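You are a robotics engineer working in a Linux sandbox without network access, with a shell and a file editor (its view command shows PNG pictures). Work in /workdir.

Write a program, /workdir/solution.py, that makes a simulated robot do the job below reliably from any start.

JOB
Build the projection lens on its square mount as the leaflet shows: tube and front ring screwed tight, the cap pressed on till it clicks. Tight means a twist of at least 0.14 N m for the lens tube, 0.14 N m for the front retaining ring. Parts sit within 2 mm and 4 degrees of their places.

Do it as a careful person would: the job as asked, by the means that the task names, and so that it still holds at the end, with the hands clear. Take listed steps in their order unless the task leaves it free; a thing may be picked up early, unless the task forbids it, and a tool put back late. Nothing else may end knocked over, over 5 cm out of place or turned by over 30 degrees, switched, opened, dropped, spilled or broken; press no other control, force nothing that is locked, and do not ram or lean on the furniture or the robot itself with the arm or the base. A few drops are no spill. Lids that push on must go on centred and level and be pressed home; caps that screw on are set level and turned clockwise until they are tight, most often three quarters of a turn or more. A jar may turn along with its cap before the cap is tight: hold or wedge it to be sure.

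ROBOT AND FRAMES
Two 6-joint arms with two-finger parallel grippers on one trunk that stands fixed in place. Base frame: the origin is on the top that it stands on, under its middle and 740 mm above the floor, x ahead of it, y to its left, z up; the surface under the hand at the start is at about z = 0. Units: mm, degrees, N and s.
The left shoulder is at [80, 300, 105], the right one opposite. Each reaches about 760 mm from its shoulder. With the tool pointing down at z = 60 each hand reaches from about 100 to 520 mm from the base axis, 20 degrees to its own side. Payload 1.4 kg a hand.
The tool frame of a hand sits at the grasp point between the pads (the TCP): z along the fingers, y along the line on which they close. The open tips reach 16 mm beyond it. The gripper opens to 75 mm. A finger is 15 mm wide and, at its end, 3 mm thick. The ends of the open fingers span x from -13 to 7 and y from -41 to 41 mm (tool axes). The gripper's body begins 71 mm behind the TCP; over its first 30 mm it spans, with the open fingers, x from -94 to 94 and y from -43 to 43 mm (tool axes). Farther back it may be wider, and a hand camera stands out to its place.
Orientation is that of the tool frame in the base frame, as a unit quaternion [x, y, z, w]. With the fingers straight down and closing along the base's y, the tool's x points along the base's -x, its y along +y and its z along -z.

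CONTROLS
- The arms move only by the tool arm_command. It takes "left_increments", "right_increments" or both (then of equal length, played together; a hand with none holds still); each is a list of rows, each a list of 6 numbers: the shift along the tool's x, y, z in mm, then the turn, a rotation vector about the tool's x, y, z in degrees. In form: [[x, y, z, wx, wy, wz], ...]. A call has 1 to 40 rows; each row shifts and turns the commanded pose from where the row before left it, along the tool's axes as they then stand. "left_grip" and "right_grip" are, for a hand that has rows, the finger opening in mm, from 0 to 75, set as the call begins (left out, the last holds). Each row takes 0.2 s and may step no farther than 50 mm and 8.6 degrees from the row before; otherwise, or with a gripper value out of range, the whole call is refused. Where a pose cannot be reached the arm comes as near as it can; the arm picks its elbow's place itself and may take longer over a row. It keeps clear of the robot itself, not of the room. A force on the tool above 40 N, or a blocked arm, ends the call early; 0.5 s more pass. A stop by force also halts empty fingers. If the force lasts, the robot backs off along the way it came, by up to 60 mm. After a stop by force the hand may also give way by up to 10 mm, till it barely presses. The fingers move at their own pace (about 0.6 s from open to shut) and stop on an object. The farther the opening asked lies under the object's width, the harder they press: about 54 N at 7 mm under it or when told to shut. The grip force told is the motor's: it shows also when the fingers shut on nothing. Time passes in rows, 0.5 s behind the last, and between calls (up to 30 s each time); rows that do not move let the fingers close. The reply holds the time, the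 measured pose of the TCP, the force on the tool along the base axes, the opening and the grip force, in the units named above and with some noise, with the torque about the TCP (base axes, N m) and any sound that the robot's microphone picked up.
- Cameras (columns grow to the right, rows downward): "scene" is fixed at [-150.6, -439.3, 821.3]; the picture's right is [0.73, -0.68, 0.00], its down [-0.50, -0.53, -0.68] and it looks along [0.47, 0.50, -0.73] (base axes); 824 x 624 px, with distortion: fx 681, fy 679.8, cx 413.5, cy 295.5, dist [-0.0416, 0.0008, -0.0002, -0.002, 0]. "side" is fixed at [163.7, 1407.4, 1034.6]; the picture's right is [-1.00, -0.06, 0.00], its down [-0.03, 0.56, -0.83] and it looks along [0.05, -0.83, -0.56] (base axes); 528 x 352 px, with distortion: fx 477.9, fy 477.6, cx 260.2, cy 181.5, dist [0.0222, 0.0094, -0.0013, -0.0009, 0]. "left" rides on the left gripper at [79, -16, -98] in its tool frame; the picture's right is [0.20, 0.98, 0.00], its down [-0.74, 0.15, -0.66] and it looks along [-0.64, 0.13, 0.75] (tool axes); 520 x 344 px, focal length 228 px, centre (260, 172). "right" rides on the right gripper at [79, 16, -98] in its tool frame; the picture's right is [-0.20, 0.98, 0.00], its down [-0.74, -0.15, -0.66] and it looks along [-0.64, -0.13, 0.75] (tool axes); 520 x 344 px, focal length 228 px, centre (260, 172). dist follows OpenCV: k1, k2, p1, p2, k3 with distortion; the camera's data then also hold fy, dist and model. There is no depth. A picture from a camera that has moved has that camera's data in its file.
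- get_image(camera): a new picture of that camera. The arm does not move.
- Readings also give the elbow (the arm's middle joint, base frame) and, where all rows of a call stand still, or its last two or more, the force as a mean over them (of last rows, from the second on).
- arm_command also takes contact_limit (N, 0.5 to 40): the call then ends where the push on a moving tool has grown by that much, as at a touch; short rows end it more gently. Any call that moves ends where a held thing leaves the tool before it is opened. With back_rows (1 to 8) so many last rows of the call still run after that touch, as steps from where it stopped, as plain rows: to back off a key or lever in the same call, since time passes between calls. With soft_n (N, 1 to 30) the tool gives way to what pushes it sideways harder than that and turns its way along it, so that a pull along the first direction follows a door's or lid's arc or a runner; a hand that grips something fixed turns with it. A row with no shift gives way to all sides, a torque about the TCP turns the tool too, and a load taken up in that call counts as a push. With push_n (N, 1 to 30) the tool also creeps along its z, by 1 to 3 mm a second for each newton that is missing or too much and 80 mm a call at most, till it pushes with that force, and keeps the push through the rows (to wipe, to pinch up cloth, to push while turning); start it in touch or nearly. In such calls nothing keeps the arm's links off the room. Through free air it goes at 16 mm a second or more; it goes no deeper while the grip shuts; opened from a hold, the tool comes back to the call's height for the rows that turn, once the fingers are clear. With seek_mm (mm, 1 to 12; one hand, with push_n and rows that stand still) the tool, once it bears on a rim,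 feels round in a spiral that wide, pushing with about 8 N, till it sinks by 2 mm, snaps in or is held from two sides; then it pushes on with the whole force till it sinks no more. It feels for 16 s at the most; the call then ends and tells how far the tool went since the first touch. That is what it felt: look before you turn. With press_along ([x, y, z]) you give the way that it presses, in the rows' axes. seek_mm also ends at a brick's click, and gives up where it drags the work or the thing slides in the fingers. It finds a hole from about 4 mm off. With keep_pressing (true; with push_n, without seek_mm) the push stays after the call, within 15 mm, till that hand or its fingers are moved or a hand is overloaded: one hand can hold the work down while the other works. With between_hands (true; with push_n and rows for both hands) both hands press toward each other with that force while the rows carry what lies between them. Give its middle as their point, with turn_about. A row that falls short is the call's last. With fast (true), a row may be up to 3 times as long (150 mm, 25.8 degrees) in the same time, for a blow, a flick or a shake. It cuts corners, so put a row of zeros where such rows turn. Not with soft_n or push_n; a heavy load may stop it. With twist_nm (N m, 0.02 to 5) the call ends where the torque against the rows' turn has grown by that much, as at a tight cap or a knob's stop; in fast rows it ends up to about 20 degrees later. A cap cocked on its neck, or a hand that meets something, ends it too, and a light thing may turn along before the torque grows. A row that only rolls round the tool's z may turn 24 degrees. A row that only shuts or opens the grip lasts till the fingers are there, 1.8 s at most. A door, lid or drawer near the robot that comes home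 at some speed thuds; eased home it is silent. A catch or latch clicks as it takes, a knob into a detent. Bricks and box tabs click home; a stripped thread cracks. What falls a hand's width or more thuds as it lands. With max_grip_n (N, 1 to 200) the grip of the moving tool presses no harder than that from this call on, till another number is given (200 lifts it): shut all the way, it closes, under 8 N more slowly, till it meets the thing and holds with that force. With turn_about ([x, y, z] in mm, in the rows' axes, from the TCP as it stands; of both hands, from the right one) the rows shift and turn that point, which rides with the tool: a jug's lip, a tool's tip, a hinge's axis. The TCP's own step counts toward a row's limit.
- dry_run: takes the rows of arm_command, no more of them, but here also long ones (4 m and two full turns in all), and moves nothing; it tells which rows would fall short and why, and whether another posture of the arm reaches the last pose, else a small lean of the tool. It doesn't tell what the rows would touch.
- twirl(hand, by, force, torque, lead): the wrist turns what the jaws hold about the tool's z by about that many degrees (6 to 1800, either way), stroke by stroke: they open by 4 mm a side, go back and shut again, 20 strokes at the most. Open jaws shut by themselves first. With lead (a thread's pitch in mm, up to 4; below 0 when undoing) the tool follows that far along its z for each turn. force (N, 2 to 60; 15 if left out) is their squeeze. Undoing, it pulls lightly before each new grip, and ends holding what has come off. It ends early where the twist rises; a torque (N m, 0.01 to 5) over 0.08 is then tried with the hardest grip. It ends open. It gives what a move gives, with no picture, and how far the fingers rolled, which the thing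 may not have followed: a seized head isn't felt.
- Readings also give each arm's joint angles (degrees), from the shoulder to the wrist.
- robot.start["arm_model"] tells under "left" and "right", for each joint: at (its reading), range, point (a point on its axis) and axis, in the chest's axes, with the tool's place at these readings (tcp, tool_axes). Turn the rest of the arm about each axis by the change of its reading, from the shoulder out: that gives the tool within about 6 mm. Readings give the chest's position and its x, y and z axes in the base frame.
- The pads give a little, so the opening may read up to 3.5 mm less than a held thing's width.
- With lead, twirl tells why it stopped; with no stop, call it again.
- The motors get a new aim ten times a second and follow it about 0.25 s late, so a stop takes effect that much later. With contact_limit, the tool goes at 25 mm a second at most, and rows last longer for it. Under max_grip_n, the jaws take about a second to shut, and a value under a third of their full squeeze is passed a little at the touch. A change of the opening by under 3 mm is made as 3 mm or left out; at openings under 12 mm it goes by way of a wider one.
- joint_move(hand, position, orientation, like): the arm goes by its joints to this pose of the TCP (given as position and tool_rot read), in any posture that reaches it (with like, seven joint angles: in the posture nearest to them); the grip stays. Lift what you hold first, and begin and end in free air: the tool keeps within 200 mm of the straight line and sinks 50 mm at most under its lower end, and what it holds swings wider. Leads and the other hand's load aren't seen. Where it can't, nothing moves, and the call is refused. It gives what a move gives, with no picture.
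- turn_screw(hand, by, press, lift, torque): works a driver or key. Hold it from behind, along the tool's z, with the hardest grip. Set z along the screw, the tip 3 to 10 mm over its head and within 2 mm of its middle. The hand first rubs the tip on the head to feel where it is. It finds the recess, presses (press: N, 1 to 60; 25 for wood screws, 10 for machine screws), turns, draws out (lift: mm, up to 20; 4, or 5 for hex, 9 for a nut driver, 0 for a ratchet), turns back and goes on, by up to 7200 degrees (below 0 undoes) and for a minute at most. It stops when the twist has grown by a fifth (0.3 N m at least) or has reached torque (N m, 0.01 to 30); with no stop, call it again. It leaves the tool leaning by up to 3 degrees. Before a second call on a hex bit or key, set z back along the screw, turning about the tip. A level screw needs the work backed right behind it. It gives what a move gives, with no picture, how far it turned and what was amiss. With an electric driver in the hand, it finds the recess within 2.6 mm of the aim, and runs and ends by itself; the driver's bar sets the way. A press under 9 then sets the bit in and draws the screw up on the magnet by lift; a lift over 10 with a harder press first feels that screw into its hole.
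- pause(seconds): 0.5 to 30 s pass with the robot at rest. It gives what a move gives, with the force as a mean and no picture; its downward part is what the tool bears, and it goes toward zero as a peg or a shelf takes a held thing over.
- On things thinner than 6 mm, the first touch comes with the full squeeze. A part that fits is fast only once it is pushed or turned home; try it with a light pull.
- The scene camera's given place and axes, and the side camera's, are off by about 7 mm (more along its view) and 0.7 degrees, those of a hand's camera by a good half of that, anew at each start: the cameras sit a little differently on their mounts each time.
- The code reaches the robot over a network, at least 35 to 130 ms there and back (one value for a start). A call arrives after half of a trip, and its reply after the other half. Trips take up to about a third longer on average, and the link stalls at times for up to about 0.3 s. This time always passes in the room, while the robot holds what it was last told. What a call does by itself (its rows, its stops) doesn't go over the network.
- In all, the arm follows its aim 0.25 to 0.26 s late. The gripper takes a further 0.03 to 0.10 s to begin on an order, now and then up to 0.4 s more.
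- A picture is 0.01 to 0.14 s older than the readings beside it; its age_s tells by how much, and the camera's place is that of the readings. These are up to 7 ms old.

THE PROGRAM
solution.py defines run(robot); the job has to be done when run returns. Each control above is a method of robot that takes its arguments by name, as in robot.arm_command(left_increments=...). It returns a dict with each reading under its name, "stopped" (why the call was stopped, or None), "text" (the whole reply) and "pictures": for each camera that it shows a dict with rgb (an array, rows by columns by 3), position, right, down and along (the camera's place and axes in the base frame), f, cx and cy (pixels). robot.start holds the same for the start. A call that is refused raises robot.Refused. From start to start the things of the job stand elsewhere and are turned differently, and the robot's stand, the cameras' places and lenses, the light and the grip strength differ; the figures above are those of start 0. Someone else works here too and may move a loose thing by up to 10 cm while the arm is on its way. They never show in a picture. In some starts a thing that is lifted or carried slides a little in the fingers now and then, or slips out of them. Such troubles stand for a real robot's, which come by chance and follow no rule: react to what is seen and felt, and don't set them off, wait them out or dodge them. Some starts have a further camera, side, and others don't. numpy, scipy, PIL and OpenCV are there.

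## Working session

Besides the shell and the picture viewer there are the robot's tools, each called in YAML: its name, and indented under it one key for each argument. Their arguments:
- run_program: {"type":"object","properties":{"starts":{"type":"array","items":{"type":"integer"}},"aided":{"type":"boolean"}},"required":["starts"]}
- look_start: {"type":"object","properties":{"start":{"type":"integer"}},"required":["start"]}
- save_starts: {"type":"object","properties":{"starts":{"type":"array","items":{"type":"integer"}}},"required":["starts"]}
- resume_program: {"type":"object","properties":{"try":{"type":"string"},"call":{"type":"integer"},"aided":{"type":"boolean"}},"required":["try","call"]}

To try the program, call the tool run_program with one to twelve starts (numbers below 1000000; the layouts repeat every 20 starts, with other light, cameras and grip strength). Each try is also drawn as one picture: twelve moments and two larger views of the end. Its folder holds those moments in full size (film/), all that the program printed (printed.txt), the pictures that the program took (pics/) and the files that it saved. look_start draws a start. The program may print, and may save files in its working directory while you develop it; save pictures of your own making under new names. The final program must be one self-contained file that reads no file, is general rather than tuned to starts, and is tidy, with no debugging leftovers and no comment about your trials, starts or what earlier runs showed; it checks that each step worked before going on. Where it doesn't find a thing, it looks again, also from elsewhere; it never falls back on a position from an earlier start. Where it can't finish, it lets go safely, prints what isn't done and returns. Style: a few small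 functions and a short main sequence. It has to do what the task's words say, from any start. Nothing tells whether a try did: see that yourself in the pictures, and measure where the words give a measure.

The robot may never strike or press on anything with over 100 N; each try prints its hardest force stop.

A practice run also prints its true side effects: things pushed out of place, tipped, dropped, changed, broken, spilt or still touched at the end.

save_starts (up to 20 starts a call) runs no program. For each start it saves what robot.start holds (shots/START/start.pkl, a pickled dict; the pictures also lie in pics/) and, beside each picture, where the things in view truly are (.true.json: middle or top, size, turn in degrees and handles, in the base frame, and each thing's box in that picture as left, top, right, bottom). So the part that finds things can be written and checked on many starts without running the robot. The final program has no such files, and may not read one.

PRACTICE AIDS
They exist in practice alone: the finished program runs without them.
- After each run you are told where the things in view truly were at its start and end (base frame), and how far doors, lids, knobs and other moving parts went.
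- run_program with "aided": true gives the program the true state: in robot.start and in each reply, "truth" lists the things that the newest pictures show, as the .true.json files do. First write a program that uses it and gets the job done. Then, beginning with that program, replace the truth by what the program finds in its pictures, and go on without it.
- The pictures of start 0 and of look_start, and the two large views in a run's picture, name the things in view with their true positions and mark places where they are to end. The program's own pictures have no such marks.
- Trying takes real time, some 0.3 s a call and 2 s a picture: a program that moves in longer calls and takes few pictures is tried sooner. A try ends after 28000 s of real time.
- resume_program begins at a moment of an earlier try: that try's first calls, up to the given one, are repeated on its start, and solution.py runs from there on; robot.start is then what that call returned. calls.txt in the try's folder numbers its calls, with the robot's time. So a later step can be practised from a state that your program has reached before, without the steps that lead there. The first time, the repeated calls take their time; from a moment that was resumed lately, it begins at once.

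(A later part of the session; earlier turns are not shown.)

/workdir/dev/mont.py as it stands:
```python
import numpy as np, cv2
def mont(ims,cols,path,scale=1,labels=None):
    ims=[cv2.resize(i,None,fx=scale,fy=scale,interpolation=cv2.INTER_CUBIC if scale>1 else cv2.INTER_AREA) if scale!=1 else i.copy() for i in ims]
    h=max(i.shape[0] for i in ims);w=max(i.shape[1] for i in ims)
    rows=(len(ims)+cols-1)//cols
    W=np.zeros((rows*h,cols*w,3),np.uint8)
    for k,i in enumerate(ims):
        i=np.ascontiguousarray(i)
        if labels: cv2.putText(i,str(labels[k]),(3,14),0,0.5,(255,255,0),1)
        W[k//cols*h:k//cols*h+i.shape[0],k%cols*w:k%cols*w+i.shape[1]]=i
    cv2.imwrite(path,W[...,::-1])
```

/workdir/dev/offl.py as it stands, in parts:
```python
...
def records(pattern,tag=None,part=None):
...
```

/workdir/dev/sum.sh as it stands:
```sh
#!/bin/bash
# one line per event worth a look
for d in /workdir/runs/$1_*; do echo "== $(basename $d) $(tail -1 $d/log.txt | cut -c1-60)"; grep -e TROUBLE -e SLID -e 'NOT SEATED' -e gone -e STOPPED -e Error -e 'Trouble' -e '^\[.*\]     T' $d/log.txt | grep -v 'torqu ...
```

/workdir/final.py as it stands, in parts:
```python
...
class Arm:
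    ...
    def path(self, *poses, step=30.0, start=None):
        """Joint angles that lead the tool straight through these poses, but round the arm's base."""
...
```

run_program:
  starts: [53,59,21,30,31,34,35,38,60,61,62,63]
  aided: true

```text
start 53: the program ran to its end; ended at 1181 s after 631 calls; force stops 0; side effects: none; picture: runs/033_start53/film.png
truly, at the start (base frame, mm): blue lens cell middle [362.0, -130.0, 8.0], turned -122.0 degrees; spacer ring middle [407.0, -196.0, 8.0], turned 150.0 degrees; gold lens cell middle [529.0, 236.0, 9.0], turned -102.0 degrees; aperture stop middle [398.0, 7.0, 7.0], turned 2.0 degrees; red lens cell middle [196.0, 189.0, 7.0], turned -100.0 degrees; ribbed grip ring middle [430.0, 213.0, 13.0], turned -95.0 degrees; lens tube middle [265.0, -332.0, 23.0], turned -51.0 degrees; front retaining ring middle [272.0, -221.0, 10.0], turned -16.0 degrees; orange dust cap middle [277.0, 29.0, 6.0], turned -127.0 degrees; square lens mount middle [330.0, -60.0, 16.0], turned -90.0 degrees; sealed lens paper pack middle [660.0, 330.0, 23.0], turned -85.0 degrees; lens leaflet middle [621.0, -89.0, 133.0], turned -82.0 degrees; dust blower middle [665.0, -410.0, 66.0], turned -90.0 degrees
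truly, at the end (base frame, mm): blue lens cell middle [330.0, -60.0, 27.0], turned -6.0 degrees; spacer ring middle [330.0, -60.0, 38.0], turned 99.0 degrees; aperture stop middle [330.0, -60.0, 61.0], turned -45.0 degrees; red lens cell middle [330.0, -60.0, 71.0], turned -129.0 degrees; ribbed grip ring middle [330.0, -60.0, 42.0], turned -158.0 degrees; lens tube middle [330.0, -60.0, 47.0], turned -31.0 degrees; front retaining ring middle [330.0, -60.0, 82.0], turned 5.0 degrees; orange dust cap middle [330.0, -60.0, 91.0], turned -112.0 degrees; square lens mount middle [330.0, -60.0, 16.0], turned -91.0 degrees; sealed lens paper pack middle [660.0, 330.0, 23.0], turned -85.0 degrees; dust blower middle [665.0, -410.0, 66.0], turned -90.0 degrees; lens leaflet middle [621.0, -89.0, 133.0], turned -82.0 degrees
The lens is built: tube and front ring are tight, and the cap has clicked.

start 59: the program ran to its end; ended at 863 s after 466 calls; force stops 0; side effects: none; picture: runs/033_start59/film.png
truly, at the start (base frame, mm): blue lens cell middle [145.0, -182.0, 8.0], turned -10.0 degrees; spacer ring middle [265.0, -262.0, 8.0], turned -128.0 degrees; gold lens cell middle [92.0, 60.0, 9.0], turned 138.0 degrees; aperture stop middle [366.0, -131.0, 7.0], turned -108.0 degrees; red lens cell middle [338.0, -284.0, 7.0], turned 95.0 degrees; ribbed grip ring middle [233.0, 95.0, 13.0], turned 168.0 degrees; lens tube middle [293.0, -460.0, 32.0], turned -115.0 degrees; front retaining ring middle [183.0, -243.0, 10.0], turned -92.0 degrees; orange dust cap middle [394.0, -43.0, 6.0], turned 48.0 degrees; square lens mount middle [280.0, -160.0, 16.0], turned -90.0 degrees; lens leaflet middle [573.0, -158.0, 133.0], turned -95.0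 degrees; sealed lens paper pack middle [610.0, 230.0, 23.0], turned -85.0 degrees; rework bin middle [610.0, 620.0, 38.0], turned -90.0 degrees
truly, at the end (base frame, mm): blue lens cell middle [280.0, -160.0, 27.0], turned -31.0 degrees; spacer ring middle [280.0, -160.0, 38.0], turned -106.0 degrees; gold lens cell middle [280.0, -159.0, 50.0], turned 69.0 degrees; aperture stop middle [280.0, -160.0, 61.0], turned 165.0 degrees; red lens cell middle [280.0, -160.0, 71.0], turned 130.0 degrees; ribbed grip ring middle [280.0, -160.0, 42.0], turned 124.0 degrees; lens tube middle [280.0, -160.0, 47.0], turned -48.0 degrees; front retaining ring middle [280.0, -160.0, 82.0], turned -39.0 degrees; orange dust cap middle [280.0, -160.0, 91.0], turned -27.0 degrees; square lens mount middle [280.0, -160.0, 16.0], turned -91.0 degrees; lens leaflet middle [573.0, -158.0, 133.0], turned -95.0 degrees; sealed lens paper pack middle [610.0, 230.0, 23.0], turned -85.0 degrees; dust blower middle [615.0, -510.0, 66.0], turned -90.0 degrees
The lens is built: tube and front ring are tight, and the cap has clicked.

start 21: the program ran to its end; ended at 1045 s after 552 calls; force stops 0; side effects: none; picture: runs/033_start21/film.png
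truly, at the start (base frame, mm): blue lens cell middle [230.0, 81.0, 8.0], turned 81.0 degrees; spacer ring middle [414.0, -169.0, 8.0], turned -96.0 degrees; gold lens cell middle [167.0, -119.0, 9.0], turned -109.0 degrees; aperture stop middle [360.0, -36.0, 7.0], turned -2.0 degrees; red lens cell middle [201.0, -10.0, 7.0], turned 163.0 degrees; ribbed grip ring middle [393.0, 352.0, 13.0], turned 40.0 degrees; lens tube middle [238.0, -203.0, 23.0], turned -105.0 degrees; front retaining ring middle [251.0, -101.0, 10.0], turned -61.0 degrees; orange dust cap middle [293.0, 165.0, 6.0], turned -110.0 degrees; dust blower middle [665.0, -310.0, 66.0], turned -90.0 degrees; square lens mount middle [330.0, 40.0, 16.0], turned -90.0 degrees; sealed lens paper pack middle [660.0, 430.0, 23.0], turned -85.0 degrees; lens leaflet middle [610.0, 59.0, 133.0], turned -88.0 degrees
truly, at the end (base frame, mm): blue lens cell middle [330.0, 40.0, 27.0], turned 85.0 degrees; spacer ring middle [330.0, 40.0, 38.0], turned -102.0 degrees; gold lens cell middle [330.0, 40.0, 50.0], turned -78.0 degrees; aperture stop middle [330.0, 40.0, 61.0], turned 9.0 degrees; red lens cell middle [330.0, 40.0, 71.0], turned 180.0 degrees; ribbed grip ring middle [329.0, 40.0, 42.0], turned -7.0 degrees; lens tube middle [330.0, 40.0, 47.0], turned 34.0 degrees; front retaining ring middle [330.0, 40.0, 82.0], turned -41.0 degrees; orange dust cap middle [330.0, 40.0, 91.0], turned -139.0 degrees; square lens mount middle [330.0, 40.0, 16.0], turned -91.0 degrees; dust blower middle [665.0, -310.0, 66.0], turned -90.0 degrees
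The lens is built: tube and front ring are tight, and the cap has clicked.

start 30: the program ran to its end; ended at 1097 s after 539 calls; force stops 0; side effects: none; picture: runs/033_start30/film.png
truly, at the start (base frame, mm): blue lens cell middle [273.0, 131.0, 8.0], turned -140.0 degrees; spacer ring middle [306.0, -184.0, 8.0], turned -89.0 degrees; gold lens cell middle [460.0, 313.0, 9.0], turned -176.0 degrees; aperture stop middle [401.0, 103.0, 7.0], turned -87.0 degrees; red lens cell middle [255.0, 61.0, 7.0], turned -110.0 degrees; ribbed grip ring middle [247.0, 343.0, 13.0], turned -102.0 degrees; lens tube middle [371.0, -305.0, 23.0], turned 77.0 degrees; front retaining ring middle [230.0, -89.0, 10.0], turned -60.0 degrees; orange dust cap middle [385.0, 238.0, 6.0], turned -150.0 degrees; dust blower middle [665.0, -310.0, 66.0], turned -90.0 degrees; square lens mount middle [330.0, 40.0, 16.0], turned -90.0 degrees; lens leaflet middle [604.0, 80.0, 133.0], turned -90.0 degrees; sealed lens paper pack middle [660.0, 430.0, 23.0], turned -85.0 degrees
truly, at the end (base frame, mm): blue lens cell middle [330.0, 40.0, 27.0], turned -146.0 degrees; spacer ring middle [330.0, 40.0, 38.0], turned -16.0 degrees; gold lens cell middle [330.0, 40.0, 50.0], turned 32.0 degrees; aperture stop middle [331.0, 40.0, 61.0], turned -133.0 degrees; red lens cell middle [330.0, 40.0, 71.0], turned 3.0 degrees; ribbed grip ring middle [330.0, 40.0, 42.0], turned -164.0 degrees; lens tube middle [330.0, 40.0, 47.0], turned -45.0 degrees; front retaining ring middle [330.0, 40.0, 82.0], turned -38.0 degrees; orange dust cap middle [330.0, 40.0, 91.0], turned 164.0 degrees; square lens mount middle [330.0, 40.0, 16.0], turned -91.0 degrees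; sealed lens paper pack middle [660.0, 430.0, 23.0], turned -85.0 degrees; lens leaflet middle [604.0, 80.0, 133.0], turned -90.0 degrees; dust blower middle [665.0, -310.0, 66.0], turned -90.0 degrees
The lens is built: tube and front ring are tight, and the cap has clicked.

start 31: the program ran to its end; ended at 3422 s after 2130 calls; force stops 0; side effects: none; picture: runs/033_start31/film.png
truly, at the start (base frame, mm): blue lens cell middle [251.0, 78.0, 8.0], turned -58.0 degrees; spacer ring middle [348.0, -69.0, 8.0], turned 176.0 degrees; gold lens cell middle [332.0, 299.0, 9.0], turned 177.0 degrees; aperture stop middle [411.0, 112.0, 7.0], turned -136.0 degrees; red lens cell middle [234.0, -78.0, 7.0], turned -11.0 degrees; ribbed grip ring middle [403.0, 360.0, 13.0], turned -140.0 degrees; lens tube middle [348.0, -260.0, 32.0], turned -81.0 degrees; front retaining ring middle [239.0, -160.0, 10.0], turned -39.0 degrees; orange dust cap middle [352.0, 219.0, 6.0], turned -58.0 degrees; dust blower middle [665.0, -310.0, 66.0], turned -90.0 degrees; square lens mount middle [330.0, 40.0, 16.0], turned -90.0 degrees; sealed lens paper pack middle [660.0, 430.0, 23.0], turned -85.0 degrees; lens leaflet middle [626.0, 69.0, 133.0], turned -86.0 degrees
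truly, at the end (base frame, mm): blue lens cell middle [331.0, 41.0, 27.0], turned -67.0 degrees; spacer ring middle [331.0, 41.0, 38.0], turned -175.0 degrees; gold lens cell middle [332.0, 41.0, 50.0], turned 131.0 degrees; aperture stop middle [332.0, 41.0, 61.0], turned 178.0 degrees; red lens cell middle [332.0, 41.0, 71.0], turned 11.0 degrees; ribbed grip ring middle [403.0, 360.0, 13.0], turned -140.0 degrees; lens tube middle [180.0, -61.0, 40.0], turned -40.0 degrees; front retaining ring middle [239.0, -160.0, 10.0], turned -39.0 degrees; orange dust cap middle [352.0, 219.0, 6.0], turned -58.0 degrees; square lens mount middle [330.0, 40.0, 16.0], turned -90.0 degrees; dust blower middle [665.0, -310.0, 66.0], turned -90.0 degrees; sealed lens paper pack middle [660.0, 430.0, 23.0], turned -85.0 degrees
Gave up, since the lens tube could not be put on. Not done: put on the lens tube, screw tight the lens tube, put on the ribbed grip ring, put on the front retaining ring, screw tight the front retaining ring, put on the orange dust cap, press home the orange dust cap.

start 34: the program ran to its end; ended at 1190 s after 610 calls; force stops 1, the hardest at 59 N; side effects: none; picture: runs/033_start34/film.png
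truly, at the start (base frame, mm): blue lens cell middle [293.0, 391.0, 8.0], turned 57.0 degrees; spacer ring middle [438.0, -88.0, 8.0], turned -124.0 degrees; gold lens cell middle [346.0, 135.0, 9.0], turned 55.0 degrees; aperture stop middle [160.0, 96.0, 7.0], turned 15.0 degrees; red lens cell middle [451.0, 76.0, 7.0], turned -3.0 degrees; ribbed grip ring middle [218.0, 280.0, 13.0], turned -146.0 degrees; lens tube middle [364.0, -346.0, 23.0], turned 74.0 degrees; front retaining ring middle [324.0, -134.0, 10.0], turned -80.0 degrees; orange dust cap middle [406.0, 241.0, 6.0], turned -82.0 degrees; dust blower middle [665.0, -310.0, 66.0], turned -90.0 degrees; square lens mount middle [330.0, 40.0, 16.0], turned -90.0 degrees; sealed lens paper pack middle [660.0, 430.0, 23.0], turned -85.0 degrees; lens leaflet middle [604.0, 57.0, 133.0], turned -87.0 degrees
truly, at the end (base frame, mm): blue lens cell middle [330.0, 40.0, 27.0], turned -8.0 degrees; spacer ring middle [330.0, 40.0, 38.0], turned -168.0 degrees; gold lens cell middle [330.0, 41.0, 50.0], turned 87.0 degrees; aperture stop middle [330.0, 40.0, 61.0], turned 32.0 degrees; red lens cell middle [330.0, 40.0, 71.0], turned 56.0 degrees; ribbed grip ring middle [330.0, 40.0, 42.0], turned -100.0 degrees; lens tube middle [330.0, 40.0, 47.0], turned -90.0 degrees; front retaining ring middle [330.0, 40.0, 82.0], turned 77.0 degrees; orange dust cap middle [330.0, 40.0, 91.0], turned -41.0 degrees; square lens mount middle [330.0, 40.0, 16.0], turned -91.0 degrees; dust blower middle [665.0, -310.0, 66.0], turned -90.0 degrees; sealed lens paper pack middle [660.0, 430.0, 23.0], turned -85.0 degrees
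The lens is built: tube and front ring are tight, and the cap has clicked.

start 35: the program ran to its end; ended at 1227 s after 581 calls; force stops 0; side effects: none; picture: runs/033_start35/film.png
truly, at the start (base frame, mm): blue lens cell middle [260.0, 103.0, 8.0], turned -29.0 degrees; spacer ring middle [398.0, -182.0, 8.0], turned -89.0 degrees; gold lens cell middle [395.0, -89.0, 9.0], turned 95.0 degrees; aperture stop middle [396.0, -29.0, 7.0], turned -116.0 degrees; red lens cell middle [152.0, 98.0, 7.0], turned -25.0 degrees; ribbed grip ring middle [268.0, 287.0, 13.0], turned -95.0 degrees; lens tube middle [415.0, -279.0, 23.0], turned -162.0 degrees; front retaining ring middle [194.0, -79.0, 10.0], turned -86.0 degrees; orange dust cap middle [343.0, 198.0, 6.0], turned -122.0 degrees; dust blower middle [665.0, -310.0, 66.0], turned -90.0 degrees; square lens mount middle [330.0, 40.0, 16.0], turned -90.0 degrees; sealed lens paper pack middle [660.0, 430.0, 23.0], turned -85.0 degrees; lens leaflet middle [618.0, 6.0, 133.0], turned -92.0 degrees
truly, at the end (base frame, mm): blue lens cell middle [330.0, 40.0, 27.0], turned -26.0 degrees; spacer ring middle [330.0, 40.0, 38.0], turned -34.0 degrees; gold lens cell middle [330.0, 40.0, 50.0], turned -63.0 degrees; aperture stop middle [330.0, 40.0, 61.0], turned -89.0 degrees; red lens cell middle [330.0, 40.0, 71.0], turned -3.0 degrees; ribbed grip ring middle [330.0, 40.0, 42.0], turned 179.0 degrees; lens tube middle [330.0, 40.0, 47.0], turned 65.0 degrees; front retaining ring middle [330.0, 40.0, 82.0], turned -58.0 degrees; orange dust cap middle [330.0, 40.0, 91.0], turned -100.0 degrees; square lens mount middle [330.0, 40.0, 16.0], turned -91.0 degrees; sealed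 lens paper pack middle [660.0, 430.0, 23.0], turned -85.0 degrees; dust blower middle [665.0, -310.0, 66.0], turned -90.0 degrees
The lens is built: tube and front ring are tight, and the cap has clicked.

start 38: the program ran to its end; ended at 1106 s after 576 calls; force stops 0; side effects: none; picture: runs/033_start38/film.png
truly, at the start (base frame, mm): blue lens cell middle [162.0, 196.0, 8.0], turned 110.0 degrees; spacer ring middle [321.0, -101.0, 8.0], turned 172.0 degrees; gold lens cell middle [250.0, 66.0, 9.0], turned -160.0 degrees; aperture stop middle [294.0, -218.0, 7.0], turned -152.0 degrees; red lens cell middle [345.0, 1.0, 7.0], turned -93.0 degrees; ribbed grip ring middle [352.0, 368.0, 13.0], turned 141.0 degrees; lens tube middle [320.0, -301.0, 23.0], turned -106.0 degrees; front retaining ring middle [212.0, -99.0, 10.0], turned -126.0 degrees; orange dust cap middle [257.0, 217.0, 6.0], turned 59.0 degrees; dust blower middle [615.0, -360.0, 66.0], turned -90.0 degrees; sealed lens paper pack middle [610.0, 380.0, 23.0], turned -85.0 degrees; lens leaflet middle [561.0, -11.0, 133.0], turned -80.0 degrees; square lens mount middle [280.0, -10.0, 16.0], turned -90.0 degrees
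truly, at the end (base frame, mm): spacer ring middle [280.0, -10.0, 38.0], turned -170.0 degrees; aperture stop middle [280.0, -10.0, 61.0], turned -145.0 degrees; ribbed grip ring middle [280.0, -10.0, 42.0], turned -51.0 degrees; lens tube middle [280.0, -10.0, 47.0], turned -169.0 degrees; front retaining ring middle [280.0, -10.0, 82.0], turned -129.0 degrees; orange dust cap middle [280.0, -10.0, 91.0], turned 41.0 degrees; dust blower middle [615.0, -360.0, 66.0], turned -90.0 degrees; square lens mount middle [280.0, -10.0, 16.0], turned -91.0 degrees; sealed lens paper pack middle [610.0, 380.0, 23.0], turned -85.0 degrees
The lens is built: tube and front ring are tight, and the cap has clicked.

start 60: the program ran to its end; ended at 1356 s after 738 calls; force stops 0; side effects: none; picture: runs/033_start60/film.png
truly, at the start (base frame, mm): blue lens cell middle [406.0, 75.0, 8.0], turned -148.0 degrees; spacer ring middle [382.0, -163.0, 8.0], turned -123.0 degrees; gold lens cell middle [208.0, 210.0, 9.0], turned -142.0 degrees; aperture stop middle [314.0, -61.0, 7.0], turned 142.0 degrees; red lens cell middle [251.0, 42.0, 7.0], turned -166.0 degrees; ribbed grip ring middle [210.0, 370.0, 13.0], turned 163.0 degrees; lens tube middle [393.0, -332.0, 23.0], turned 89.0 degrees; front retaining ring middle [380.0, -57.0, 10.0], turned -85.0 degrees; orange dust cap middle [392.0, 311.0, 6.0], turned 161.0 degrees; square lens mount middle [330.0, 40.0, 16.0], turned -90.0 degrees; dust blower middle [665.0, -310.0, 66.0], turned -90.0 degrees; sealed lens paper pack middle [660.0, 430.0, 23.0], turned -85.0 degrees; lens leaflet middle [627.0, 60.0, 133.0], turned -97.0 degrees
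truly, at the end (base frame, mm): blue lens cell middle [330.0, 40.0, 27.0], turned 177.0 degrees; spacer ring middle [330.0, 40.0, 38.0], turned -32.0 degrees; gold lens cell middle [330.0, 40.0, 50.0], turned -149.0 degrees; aperture stop middle [330.0, 40.0, 61.0], turned 118.0 degrees; red lens cell middle [330.0, 40.0, 71.0], turned -80.0 degrees; ribbed grip ring middle [329.0, 40.0, 42.0], turned 124.0 degrees; lens tube middle [330.0, 40.0, 47.0], turned -56.0 degrees; front retaining ring middle [330.0, 40.0, 82.0], turned -121.0 degrees; orange dust cap middle [330.0, 40.0, 91.0], turned 121.0 degrees; square lens mount middle [330.0, 40.0, 16.0], turned -91.0 degrees; sealed lens paper pack middle [660.0, 430.0, 23.0], turned -85.0 degrees; dust blower middle [665.0, -310.0, 66.0], turned -90.0 degrees
The lens is built: tube and front ring are tight, and the cap has clicked.

start 61: the program ran to its end; ended at 1034 s after 540 calls; force stops 0; side effects: none; picture: runs/033_start61/film.png
truly, at the start (base frame, mm): blue lens cell middle [230.0, 81.0, 8.0], turned 81.0 degrees; spacer ring middle [414.0, -169.0, 8.0], turned -96.0 degrees; gold lens cell middle [167.0, -119.0, 9.0], turned -109.0 degrees; aperture stop middle [360.0, -36.0, 7.0], turned -2.0 degrees; red lens cell middle [201.0, -10.0, 7.0], turned 163.0 degrees; ribbed grip ring middle [393.0, 352.0, 13.0], turned 40.0 degrees; lens tube middle [238.0, -203.0, 23.0], turned -105.0 degrees; front retaining ring middle [251.0, -101.0, 10.0], turned -61.0 degrees; orange dust cap middle [293.0, 165.0, 6.0], turned -110.0 degrees; dust blower middle [665.0, -310.0, 66.0], turned -90.0 degrees; square lens mount middle [330.0, 40.0, 16.0], turned -90.0 degrees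; sealed lens paper pack middle [660.0, 430.0, 23.0], turned -85.0 degrees; lens leaflet middle [610.0, 59.0, 133.0], turned -88.0 degrees
truly, at the end (base frame, mm): blue lens cell middle [330.0, 40.0, 27.0], turned 88.0 degrees; spacer ring middle [330.0, 40.0, 38.0], turned -92.0 degrees; gold lens cell middle [330.0, 40.0, 50.0], turned -78.0 degrees; aperture stop middle [330.0, 41.0, 61.0], turned 34.0 degrees; red lens cell middle [330.0, 40.0, 71.0], turned -174.0 degrees; ribbed grip ring middle [330.0, 40.0, 42.0], turned -9.0 degrees; lens tube middle [330.0, 40.0, 47.0], turned 39.0 degrees; front retaining ring middle [330.0, 40.0, 82.0], turned -41.0 degrees; orange dust cap middle [330.0, 40.0, 91.0], turned -92.0 degrees; square lens mount middle [330.0, 40.0, 16.0], turned -91.0 degrees; dust blower middle [665.0, -310.0, 66.0], turned -90.0 degrees; sealed lens paper pack middle [660.0, 430.0, 23.0], turned -85.0 degrees
The lens is built: tube and front ring are tight, and the cap has clicked.

start 62: the program ran to its end; ended at 1262 s after 646 calls; force stops 0; side effects: none; picture: runs/033_start62/film.png
truly, at the start (base frame, mm): blue lens cell middle [102.0, -111.0, 8.0], turned 7.0 degrees; spacer ring middle [220.0, -258.0, 8.0], turned -105.0 degrees; gold lens cell middle [198.0, 216.0, 9.0], turned 113.0 degrees; aperture stop middle [173.0, -90.0, 7.0], turned -122.0 degrees; red lens cell middle [302.0, -76.0, 7.0], turned -121.0 degrees; ribbed grip ring middle [162.0, 120.0, 13.0], turned -69.0 degrees; lens tube middle [221.0, -494.0, 23.0], turned 138.0 degrees; front retaining ring middle [173.0, -345.0, 10.0], turned -117.0 degrees; orange dust cap middle [297.0, 23.0, 6.0], turned -108.0 degrees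; sealed lens paper pack middle [560.0, 230.0, 23.0], turned -85.0 degrees; lens leaflet middle [496.0, -87.0, 133.0], turned -86.0 degrees; square lens mount middle [230.0, -160.0, 16.0], turned -90.0 degrees; dust blower middle [565.0, -510.0, 66.0], turned -90.0 degrees; rework bin middle [560.0, 620.0, 38.0], turned -90.0 degrees
truly, at the end (base frame, mm): blue lens cell middle [230.0, -160.0, 27.0], turned -20.0 degrees; spacer ring middle [229.0, -160.0, 38.0], turned -110.0 degrees; gold lens cell middle [229.0, -160.0, 50.0], turned 45.0 degrees; aperture stop middle [229.0, -160.0, 61.0], turned -142.0 degrees; red lens cell middle [229.0, -160.0, 71.0], turned -167.0 degrees; ribbed grip ring middle [230.0, -160.0, 42.0], turned -76.0 degrees; lens tube middle [230.0, -160.0, 47.0], turned -43.0 degrees; front retaining ring middle [230.0, -160.0, 82.0], turned -42.0 degrees; orange dust cap middle [230.0, -160.0, 91.0], turned -155.0 degrees; square lens mount middle [230.0, -160.0, 16.0], turned -90.0 degrees; lens leaflet middle [496.0, -87.0, 133.0], turned -86.0 degrees; sealed lens paper pack middle [560.0, 230.0, 23.0], turned -85.0 degrees; dust blower middle [565.0, -510.0, 66.0], turned -90.0 degrees; rework bin middle [560.0, 620.0, 38.0], turned -90.0 degrees
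The lens is built: tube and front ring are tight, and the cap has clicked.

start 63: the program ran to its end; ended at 2294 s after 5423 calls; force stops 0; side effects: none; picture: runs/033_start63/film.png
truly, at the start (base frame, mm): blue lens cell middle [166.0, -73.0, 8.0], turned -117.0 degrees; spacer ring middle [322.0, -402.0, 8.0], turned 7.0 degrees; gold lens cell middle [398.0, -67.0, 9.0], turned -15.0 degrees; aperture stop middle [290.0, -310.0, 7.0], turned 173.0 degrees; red lens cell middle [401.0, 214.0, 7.0], turned 29.0 degrees; ribbed grip ring middle [261.0, 65.0, 13.0], turned -60.0 degrees; lens tube middle [314.0, -520.0, 23.0], turned 91.0 degrees; front retaining ring middle [143.0, -340.0, 10.0], turned -91.0 degrees; orange dust cap middle [328.0, -42.0, 6.0], turned -78.0 degrees; lens leaflet middle [572.0, -190.0, 133.0], turned -89.0 degrees; square lens mount middle [280.0, -160.0, 16.0], turned -90.0 degrees; sealed lens paper pack middle [610.0, 230.0, 23.0], turned -85.0 degrees; dust blower middle [615.0, -510.0, 66.0], turned -90.0 degrees; rework bin middle [610.0, 620.0, 38.0], turned -90.0 degrees
truly, at the end (base frame, mm): blue lens cell middle [280.0, -160.0, 27.0], turned -156.0 degrees; spacer ring middle [280.0, -160.0, 38.0], turned 60.0 degrees; gold lens cell middle [280.0, -160.0, 50.0], turned -97.0 degrees; aperture stop middle [280.0, -160.0, 61.0], turned -150.0 degrees; red lens cell middle [280.0, -160.0, 71.0], turned -78.0 degrees; ribbed grip ring middle [280.0, -160.0, 42.0], turned -97.0 degrees; lens tube middle [280.0, -160.0, 47.0], turned -60.0 degrees; front retaining ring middle [143.0, -340.0, 10.0], turned -91.0 degrees; orange dust cap middle [328.0, -42.0, 6.0], turned -78.0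 degrees; square lens mount middle [280.0, -160.0, 16.0], turned -91.0 degrees; lens leaflet middle [572.0, -190.0, 133.0], turned -89.0 degrees; dust blower middle [615.0, -510.0, 66.0], turned -90.0 degrees; sealed lens paper pack middle [610.0, 230.0, 23.0], turned -85.0 degrees
Gave up, since the front retaining ring could not be put on. Not done: put on the front retaining ring, screw tight the front retaining ring, put on the orange dust cap, press home the orange dust cap.
```

```bash
cd /workdir; for s in 34 60 62; do bash dev/sum.sh 033 190 | awk -v s="start$s" '/^==/{p=index($2,s)} p'; done; echo; grep -v -e desc runs/033_start31/log.txt | awk -F'[][ ]' '$2>=225' | cut -c1-200 | head -70
```

```text
== 033_start34 [610 p96 1190s] END
[285 p70 490s] STOPPED stopped in row 2 (right hand): the force on the tool passed its limit at 59 N (the readings are from after the stop) (hand on the robot's body); the commanded pose is 
[285 p70 490s] TROUBLE stopped in row 2 (right hand): the force on the tool passed its limit at 59 N (the readings are from after the stop) (hand on the robot's body); the commanded pose is 
[286 p71 490s]     T[-184.  -107.    28.5] 2 -116.0
== 033_start60 [738 p130 1356s] END
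[289 p74 472s] STOPPED stopped in row 4 (right hand): the held thing left the tool; the commanded pose is now the measured one
[289 p74 472s] TROUBLE stopped in row 4 (right hand): the held thing left the tool; the commanded pose is now the measured one
[290 p75 472s]     T[  78.  -376.    -8.5] 94 4.0
[297 p76 483s]   NOT SEATED lens tube 0.42 [ 6.51 -3.99 20.58] 16.66
[388 p102 639s] STOPPED stopped in row 5 (left hand): the held thing left the tool; the commanded pose is now the measured one
[388 p102 639s] TROUBLE stopped in row 5 (left hand): the held thing left the tool; the commanded pose is now the measured one
[389 p103 639s]     T[ -82.  -109.    -8.5] 94 44.0
[396 p104 651s]   NOT SEATED lens tube 0.41 [ 7.48 -0.93 20.7 ] 15.55
[586 p120 1059s]   SLID 0.31
== 033_start62 [646 p111 1262s] END
[171 p59 288s] TROUBLE the fingers did not close on the gold lens cell
[172 p60 288s]     T[-32.  376.    0.5] 0 113.0
[179 p61 298s]   NOT SEATED gold lens cell 0.3 [-4.19 -5.1  44.51] 22.63

[226 p65 380s]   grip 33.3 [ 0.1   0.74 -1.33]
[227 p65 381s]   travel left 115 [328.62  61.25 107.67]
[230 p66 389s]   held 33.0 0.58 [-0.6  -0.   21.18] [-0.11  0.4   0.57] [ 0.08  1.63 -0.  ] T[ 1. -2. 85.] 1 11.0
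[233 p67 399s]   held 33.0 0.59 [-0.71  0.4  21.75] [-0.3   0.11  0.37] [ 0.04 -0.24 -0.  ] T[ 0.  0. 77.] 2 11.0
[233 p67 399s]   plate 0.8 [-0.52 -0.67  0.08] seen [-0.17  0.05 77.34] yaw 0.0
[241 p67 406s]   height 0.61 [-0.12  0.45  0.91]
[242 p68 406s]   down T[ 0. -1. 64.] 1 11.0
[244 p68 409s]   travel left 100 [329.09  60.82 120.5 ]
[246 p69 411s]   after red lens cell 0.82 [-0.07 -0.72  0.37] 0.82 2.14 True T[ 0. -1. 64.] 0 12.0
[249 p69 415s] plan lens tube right [ 350.33 -238.94   -6.77] False roll 0.0 lean 0.0 [205.04 -30.02  40.  ]
[249 p69 415s]   travel right 100 [ 350.29 -238.84   96.23]
[253 p70 427s]   look 0.96 [-5.37 -2.33  3.65] [ 0.02  0.02 -0.08] T[  18.  -300.     0.5] 0 -81.0
[260 p70 438s]   grip 41.3 [0.13 0.18 0.16]
[261 p70 439s]   travel right 115 [205.04 -30.02  54.  ]
[273 p70 458s]   put -1.67 [204.89 -30.21  -0.16]
[284 p70 461s] plan lens tube left [204.89 -30.21  -0.16] False roll 0.0 lean 10.0 None
[284 p70 461s]   travel left 100 [198.78 -16.22 102.66]
[287 p71 471s]   look 0.93 [ 1.81 -3.93  1.84] [-0.14  0.25 -1.09] T[-125.   -93.     0.5] 0 -41.0
[294 p71 482s]   grip 41.3 [-0.32 -0.46  0.09]
[295 p71 483s]   travel left 163 [327.86  62.09 162.41]
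[296 p71 486s] STOPPED stopped in row 5 (left hand): the held thing left the tool; the commanded pose is now the measured one
[296 p71 486s] TEXT ['stopped in row 5 (left hand): the held thing left the tool; the commanded pose is now the measured one']
[296 p71 486s] TROUBLE stopped in row 5 (left hand): the held thing left the tool; the commanded pose is now the measured one
[297 p72 486s]     T[-150.  -101.     8.5] 41 -40.0
[302 p72 494s]   travel left 100 [329.09  60.82 124.5 ]
[304 p73 498s]   after lens tube 0.2 [ 2.26 -2.7   0.39] 0.33 13.8 False T[-150.  -101.     8.5] 41 -40.0
[304 p73 498s]   NOT SEATED lens tube 0.41 [ 3.4   1.48 36.6 ] 14.58
[359 p100 587s]   after red lens cell 0.82 [-0.05 -0.58  0.66] 0.81 3.19 True T[ 0. -1. 64.] 0 12.0
[579 p208 944s] TROUBLE the lens tube was not found within reach
[580 p209 944s]     T[-150.  -101.     8.5] 41 -40.0
[584 p209 949s]   travel left 100 [329.09  60.82 124.5 ]
[586 p210 952s]   after lens tube 0.24 [ 3.31 -2.67  0.02] 0.33 11.72 False T[-150.  -101.     8.5] 41 -40.0
[586 p210 952s]   NOT SEATED lens tube 0.4 [ 6.55 -3.47 20.56] 15.9
[641 p237 1040s]   after red lens cell 0.78 [-0.18 -0.6   0.59] 0.78 2.17 True T[ 0. -1. 64.] 0 12.0
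[861 p345 1404s] TROUBLE the lens tube was not found within reach
[862 p346 1404s]     T[-150.  -101.     8.5] 41 -40.0
[866 p346 1408s]   travel left 100 [329.09  60.82 124.5 ]
[868 p347 1411s]   after lens tube 0.21 [ 3.96 -1.84 -0.12] 0.38 12.37 False T[-150.  -101.     8.5] 41 -40.0
[868 p347 1411s]   NOT SEATED lens tube 0.44 [ 2.99  1.48 36.63] 15.79
[923 p374 1504s]   after red lens cell 0.78 [ 0.05 -0.74  0.5 ] 0.81 2.38 True T[ 0. -1. 64.] 0 12.0
[1143 p482 1860s] TROUBLE the lens tube was not found within reach
[1144 p483 1860s]     T[-150.  -101.     8.5] 41 -40.0
[1148 p483 1864s]   travel left 100 [329.09  60.82 124.5 ]
[1150 p484 1868s]   after lens tube 0.25 [ 3.19 -1.57  0.4 ] 0.35 9.74 False T[-150.  -101.     8.5] 41 -40.0
[1150 p484 1868s]   NOT SEATED lens tube 0.46 [ 5.04  0.25 28.75] 16.03
[1206 p511 1953s] plan lens tube left [326.89  65.9   27.53] False roll 0.0 lean 10.0 None
[1206 p511 1953s]   travel left 100 [315.45  75.92 130.34]
[1217 p511 1979s]   grip 33.3 [-0.   -0.3  -1.05]
[1217 p511 1979s] TROUBLE the fingers did not close on the lens tube
[1218 p512 1979s]     T[-150.  -101.     8.5] 41 -40.0
[1223 p512 1986s]   travel left 100 [329.09  60.82 124.5 ]
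[1225 p513 1989s]   after lens tube 0.29 [-3.88 -1.25 -0.79] 0.31 15.1 False T[-150.  -101.     8.5] 41 -40.0
[1225 p513 1989s]   NOT SEATED lens tube 0.39 [ 6.57 -2.05 20.67] 6.44
[1280 p540 2075s]   after red lens cell 0.73 [1.33 1.35 0.55] 0.75 2.52 True T[ 2.  1. 64.] 0 11.0
[1500 p648 2428s] TROUBLE the lens tube was not found within reach
[1501 p649 2428s]     T[-150.  -101.     8.5] 41 -40.0
[1505 p649 2433s]   travel left 100 [329.09  60.82 124.5 ]
[1507 p650 2436s]   after lens tube 0.27 [ 6.69 -1.24 -0.04] 0.28 14.07 False T[-150.  -101.     8.5] 41 -40.0
[1507 p650 2436s]   NOT SEATED lens tube 0.44 [ 8.57  1.41 28.52] 13.67
[1562 p677 2522s]   after red lens cell 0.77 [1.66 1.04 0.57] 0.78 2.9 True T[ 2.  1. 64.] 0 11.0
[1782 p785 2877s] TROUBLE the lens tube was not found within reach
[1783 p786 2877s]     T[-150.  -101.     8.5] 41 -40.0
[1787 p786 2881s]   travel left 100 [329.09  60.82 124.5 ]
[1789 p787 2885s]   after lens tube 0.22 [1.41 1.22 0.31] 0.41 9.77 False T[-150.  -101.     8.5] 41 -40.0
[1789 p787 2885s]   NOT SEATED lens tube 0.44 [ 8.35  0.95 28.43] 13.32
[1844 p814 2973s]   after red lens cell 0.75 [1.56 1.26 0.86] 0.75 0.34 True T[ 2.  1. 64.] 0 11.0
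[2064 p922 3322s] TROUBLE the lens tube was not found within reach
[2065 p923 3322s]     T[-150.  -101.     8.5] 41 -40.0
[2069 p923 3326s]   travel left 100 [329.09  60.82 124.5 ]
[2071 p924 3329s]   after lens tube 0.3 [ 6.71 -1.26  0.21] 0.35 6.54 False T[-150.  -101.     8.5] 41 -40.0
```

```bash
cd /workdir && grep -v -e desc runs/033_start63/log.txt | awk -F'[][ ]' '$2>=440' | cut -c1-200 | head -30; sed -n 520,530p runs/033_start63/calls.txt; awk '{print $4}' runs/033_start63/calls.txt | sort | uniq -c
```

```text
[1012 p119 924s] TROUBLE the front retaining ring was not found within reach
[1013 p120 924s]     T[-137. -180.    0.] 0 -91.0
[1017 p120 928s]   travel right 100 [ 262.04 -186.67  138.  ]
[1019 p121 931s]   after front retaining ring 0.33 [ 1.48 -0.79 -0.14] 0.36 15.83 False T[-137. -180.    0.] 0 -91.0
[1019 p121 931s]   NOT SEATED front retaining ring 0.43 [ 2.92  0.19 76.69] 19.41
[1625 p170 1101s] TROUBLE the front retaining ring was not found within reach
[1626 p171 1101s]     T[-137. -180.    0.] 0 -91.0
[1630 p171 1105s]   travel right 100 [ 262.04 -186.67  138.  ]
[1632 p172 1108s]   after front retaining ring 0.33 [ 1.77 -0.29 -0.1 ] 0.36 14.67 False T[-137. -180.    0.] 0 -91.0
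[1632 p172 1108s]   NOT SEATED front retaining ring 0.46 [ 3.04  0.13 76.62] 16.48
[2238 p221 1279s] TROUBLE the front retaining ring was not found within reach
[2239 p222 1279s]     T[-137. -180.    0.] 0 -91.0
[2243 p222 1283s]   travel right 100 [ 262.04 -186.67  138.  ]
[2245 p223 1286s]   after front retaining ring 0.29 [-0.67  2.66 -0.11] 0.38 11.3 True T[-137. -180.    0.] 0 -91.0
[2245 p223 1286s]   NOT SEATED front retaining ring 0.42 [-4.19 -2.4  76.46] 15.21
[2849 p271 1452s] TROUBLE the front retaining ring was not found within reach
[2850 p272 1452s]     T[-137. -180.    0.] 0 -91.0
[2854 p272 1457s]   travel right 100 [ 262.04 -186.67  138.  ]
[2856 p273 1459s]   after front retaining ring 0.33 [-1.5   2.57 -0.06] 0.4 14.0 True T[-137. -180.    0.] 0 -91.0
[2856 p273 1459s]   NOT SEATED front retaining ring 0.49 [-4.36 -0.94 76.35] 14.43
[3460 p321 1624s] TROUBLE the front retaining ring was not found within reach
[3461 p322 1624s]     T[-137. -180.    0.] 0 -91.0
[3465 p322 1628s]   travel right 100 [ 262.04 -186.67  138.  ]
[3467 p323 1631s]   after front retaining ring 0.34 [ 1.95  0.04 -0.16] 0.37 14.33 False T[-137. -180.    0.] 0 -91.0
[3467 p323 1631s]   NOT SEATED front retaining ring 0.4 [-4.27 -0.93 76.5 ] 17.09
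[4103 p387 1826s] TROUBLE the front retaining ring was not found within reach
[4104 p388 1826s]     T[-137. -180.    0.] 0 -91.0
[4108 p388 1840s]   travel right 100 [ 262.04 -186.67  138.  ]
[4110 p389 1842s]   after front retaining ring 0.34 [-1.26  2.56  0.11] 0.4 20.13 False T[-137. -180.    0.] 0 -91.0
[4110 p389 1842s]   NOT SEATED front retaining ring 0.41 [ 2.22  1.42 76.66] 12.23
520 792.0 s dry_run
521 792.1 s dry_run
522 792.1 s dry_run
523 792.2 s dry_run
524 792.3 s dry_run
525 792.4 s dry_run
526 792.5 s dry_run
527 792.5 s dry_run
528 792.6 s dry_run
529 792.7 s dry_run
530 792.8 s dry_run
    847 arm_command
   4044 dry_run
    532 get_image
```

```bash
cd /workdir && grep -v -e desc runs/033_start34/log.txt | awk -F'[][ ]' '$2>=245 && $2<=335' | cut -c1-230 | grep -v TEXT; cat > /tmp/a.py <<'E'
import sys; sys.path.insert(0,'/workdir/dev')
from offl import *
ims=[]
for run in ('033_start31','033_start34'):
    D=list(records(run,part=TUBE)); i=[k for k,d in enumerate(D) if d['tag']=='trouble'][0]
    for d in (D[i-1],D[i]): ims.append(d['pic']['rgb']); print(d['tag'],d['n'],d['side'],d['pose'])
import os
for f in ('033_start31/pics/'+sorted([x for x in os.listdir('/workdir/runs/033_start31/pics') if x.endswith('scene.png')],key=lambda x:int(x.split('_')[0]))[-1],):
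    sc=cv2.imread('/workdir/runs/'+f)[...,::-1]
m=np.vstack([np.hstack(ims[:2]),np.hstack(ims[2:4])]); sc=cv2.resize(sc,None,fx=688/624,fy=688/624)
cv2.imwrite('/tmp/m.png',np.hstack([m,sc[:688]])[...,::-1])
E
python3 /tmp/a.py
```

```text
[247 p65 423s]   grip 33.1 [ 0.16 -0.11 -1.66]
[248 p65 424s]   travel left 115 [328.99  35.   107.34]
[251 p66 434s]   held 33.1 0.62 [ 0.08 -0.03 20.84] [-0.32  0.33 -0.09] [ 0.03  1.59 -0.  ] T[ 1.  1. 87.] 0 103.0
[251 p66 434s]   travel left 115 [328.13  35.35  99.23]
[254 p67 441s]   held 33.1 0.63 [-0.24  0.3  20.75] [-0.3  -0.01  0.3 ] [ 0.01  0.43 -0.  ] T[ 1. -1. 78.] 2 58.0
[254 p67 441s]   plate 0.83 [0.1  0.06 0.11] seen [ 0.67 -0.78 79.16] yaw 0.0
[263 p67 449s]   height -0.2 [-0.93  1.13  0.28]
[264 p68 449s]   down T[-2.  2. 64.] 1 58.0
[266 p68 451s]   travel left 100 [328.94  34.98 120.5 ]
[268 p69 453s]   after red lens cell 0.78 [-1.8   2.28  0.54] 0.76 3.26 True T[-2.  2. 64.] 0 59.0
[271 p69 456s] plan lens tube right [ 345.5  -390.53   17.17] True roll 83.27 lean 41.0 [150.21 -63.3   35.22]
[271 p69 456s]   travel right 100 [ 356.27 -356.38   87.27]
[274 p70 466s]   look 0.71 [2.62 3.45 6.01] [-0.02  0.    1.33] T[  34.  -386.    -8.5] 94 74.0
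[281 p70 478s]   grip 41.4 [-0.48  0.17 -1.11]
[282 p70 478s]   travel right 79 [150.21 -63.3   49.22]
[285 p70 490s] STOPPED stopped in row 2 (right hand): the force on the tool passed its limit at 59 N (the readings are from after the stop) (hand on the robot's body); the commanded pose is now the measured one
[285 p70 490s] TROUBLE stopped in row 2 (right hand): the force on the tool passed its limit at 59 N (the readings are from after the stop) (hand on the robot's body); the commanded pose is now the measured one
[286 p71 490s]     T[-184.  -107.    28.5] 2 -116.0
[289 p71 492s]   travel right 163 [150.76 -62.35  49.33]
[300 p71 509s]   put 2.92 [155. -55.   0.]
[303 p71 515s]   travel left 100 [328.94  34.98 124.5 ]
[305 p72 518s]   after red lens cell 0.81 [-1.64  2.23  0.48] 0.83 2.27 True T[-2.  2. 64.] 0 59.0
[312 p72 518s] plan lens tube left [155. -55.   0.] False roll -0.0 lean 10.0 None
[312 p72 518s]   travel left 100 [151.07 -40.31 102.82]
[315 p73 527s]   look 0.99 [-0.35 -7.33  1.08] [-0.04  0.13 -0.08] T[-174.   -96.     0.5] 0 -119.0
[322 p73 539s]   grip 41.4 [ 0.23  0.43 -2.47]
[323 p73 540s]   travel left 163 [327.25  36.75 159.85]
[327 p74 553s]   held 41.4 0.61 [ 3.74 -0.08 37.24] [-0.74  0.31 -1.83] [ 0.12 -0.82 -0.  ] T[ -1.    1.  122.5] 0 -88.0
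[331 p75 570s]   held 41.4 0.58 [ 2.99  0.24 35.41] [-0.01 -0.01 -0.25] [ 0.04 -0.86 -0.  ] T[ 1.   0.  88.5] 0 -89.0
[331 p75 570s]   plate 0.79 [ 0.21 -0.34  0.09] seen [ 1.24 -0.42 89.36] yaw 0.0
pick 287 left (array([195.22, -15.9 , 103.31]), array([[-0.4 ,  0.92,  0.07],
       [ 0.9 ,  0.4 , -0.16],
       [-0.17, -0.  , -0.98]]))
trouble 297 left (array([206.5 , -28.07, 157.55]), array([[-0.37,  0.92,  0.07],
       [ 0.9 ,  0.38, -0.19],
       [-0.2 , -0.  , -0.98]]))
pick 274 right (array([ 357.25, -356.82,   89.23]), array([[-0.23, -0.95, -0.19],
       [-0.72,  0.3 , -0.62],
       [ 0.65, -0.  , -0.76]]))
trouble 286 left (array([253.  , 354.72, 159.36]), array([[-0.95, -0.27,  0.11],
       [-0.27,  0.96,  0.02],
       [-0.12, -0.01, -0.99]]))
```

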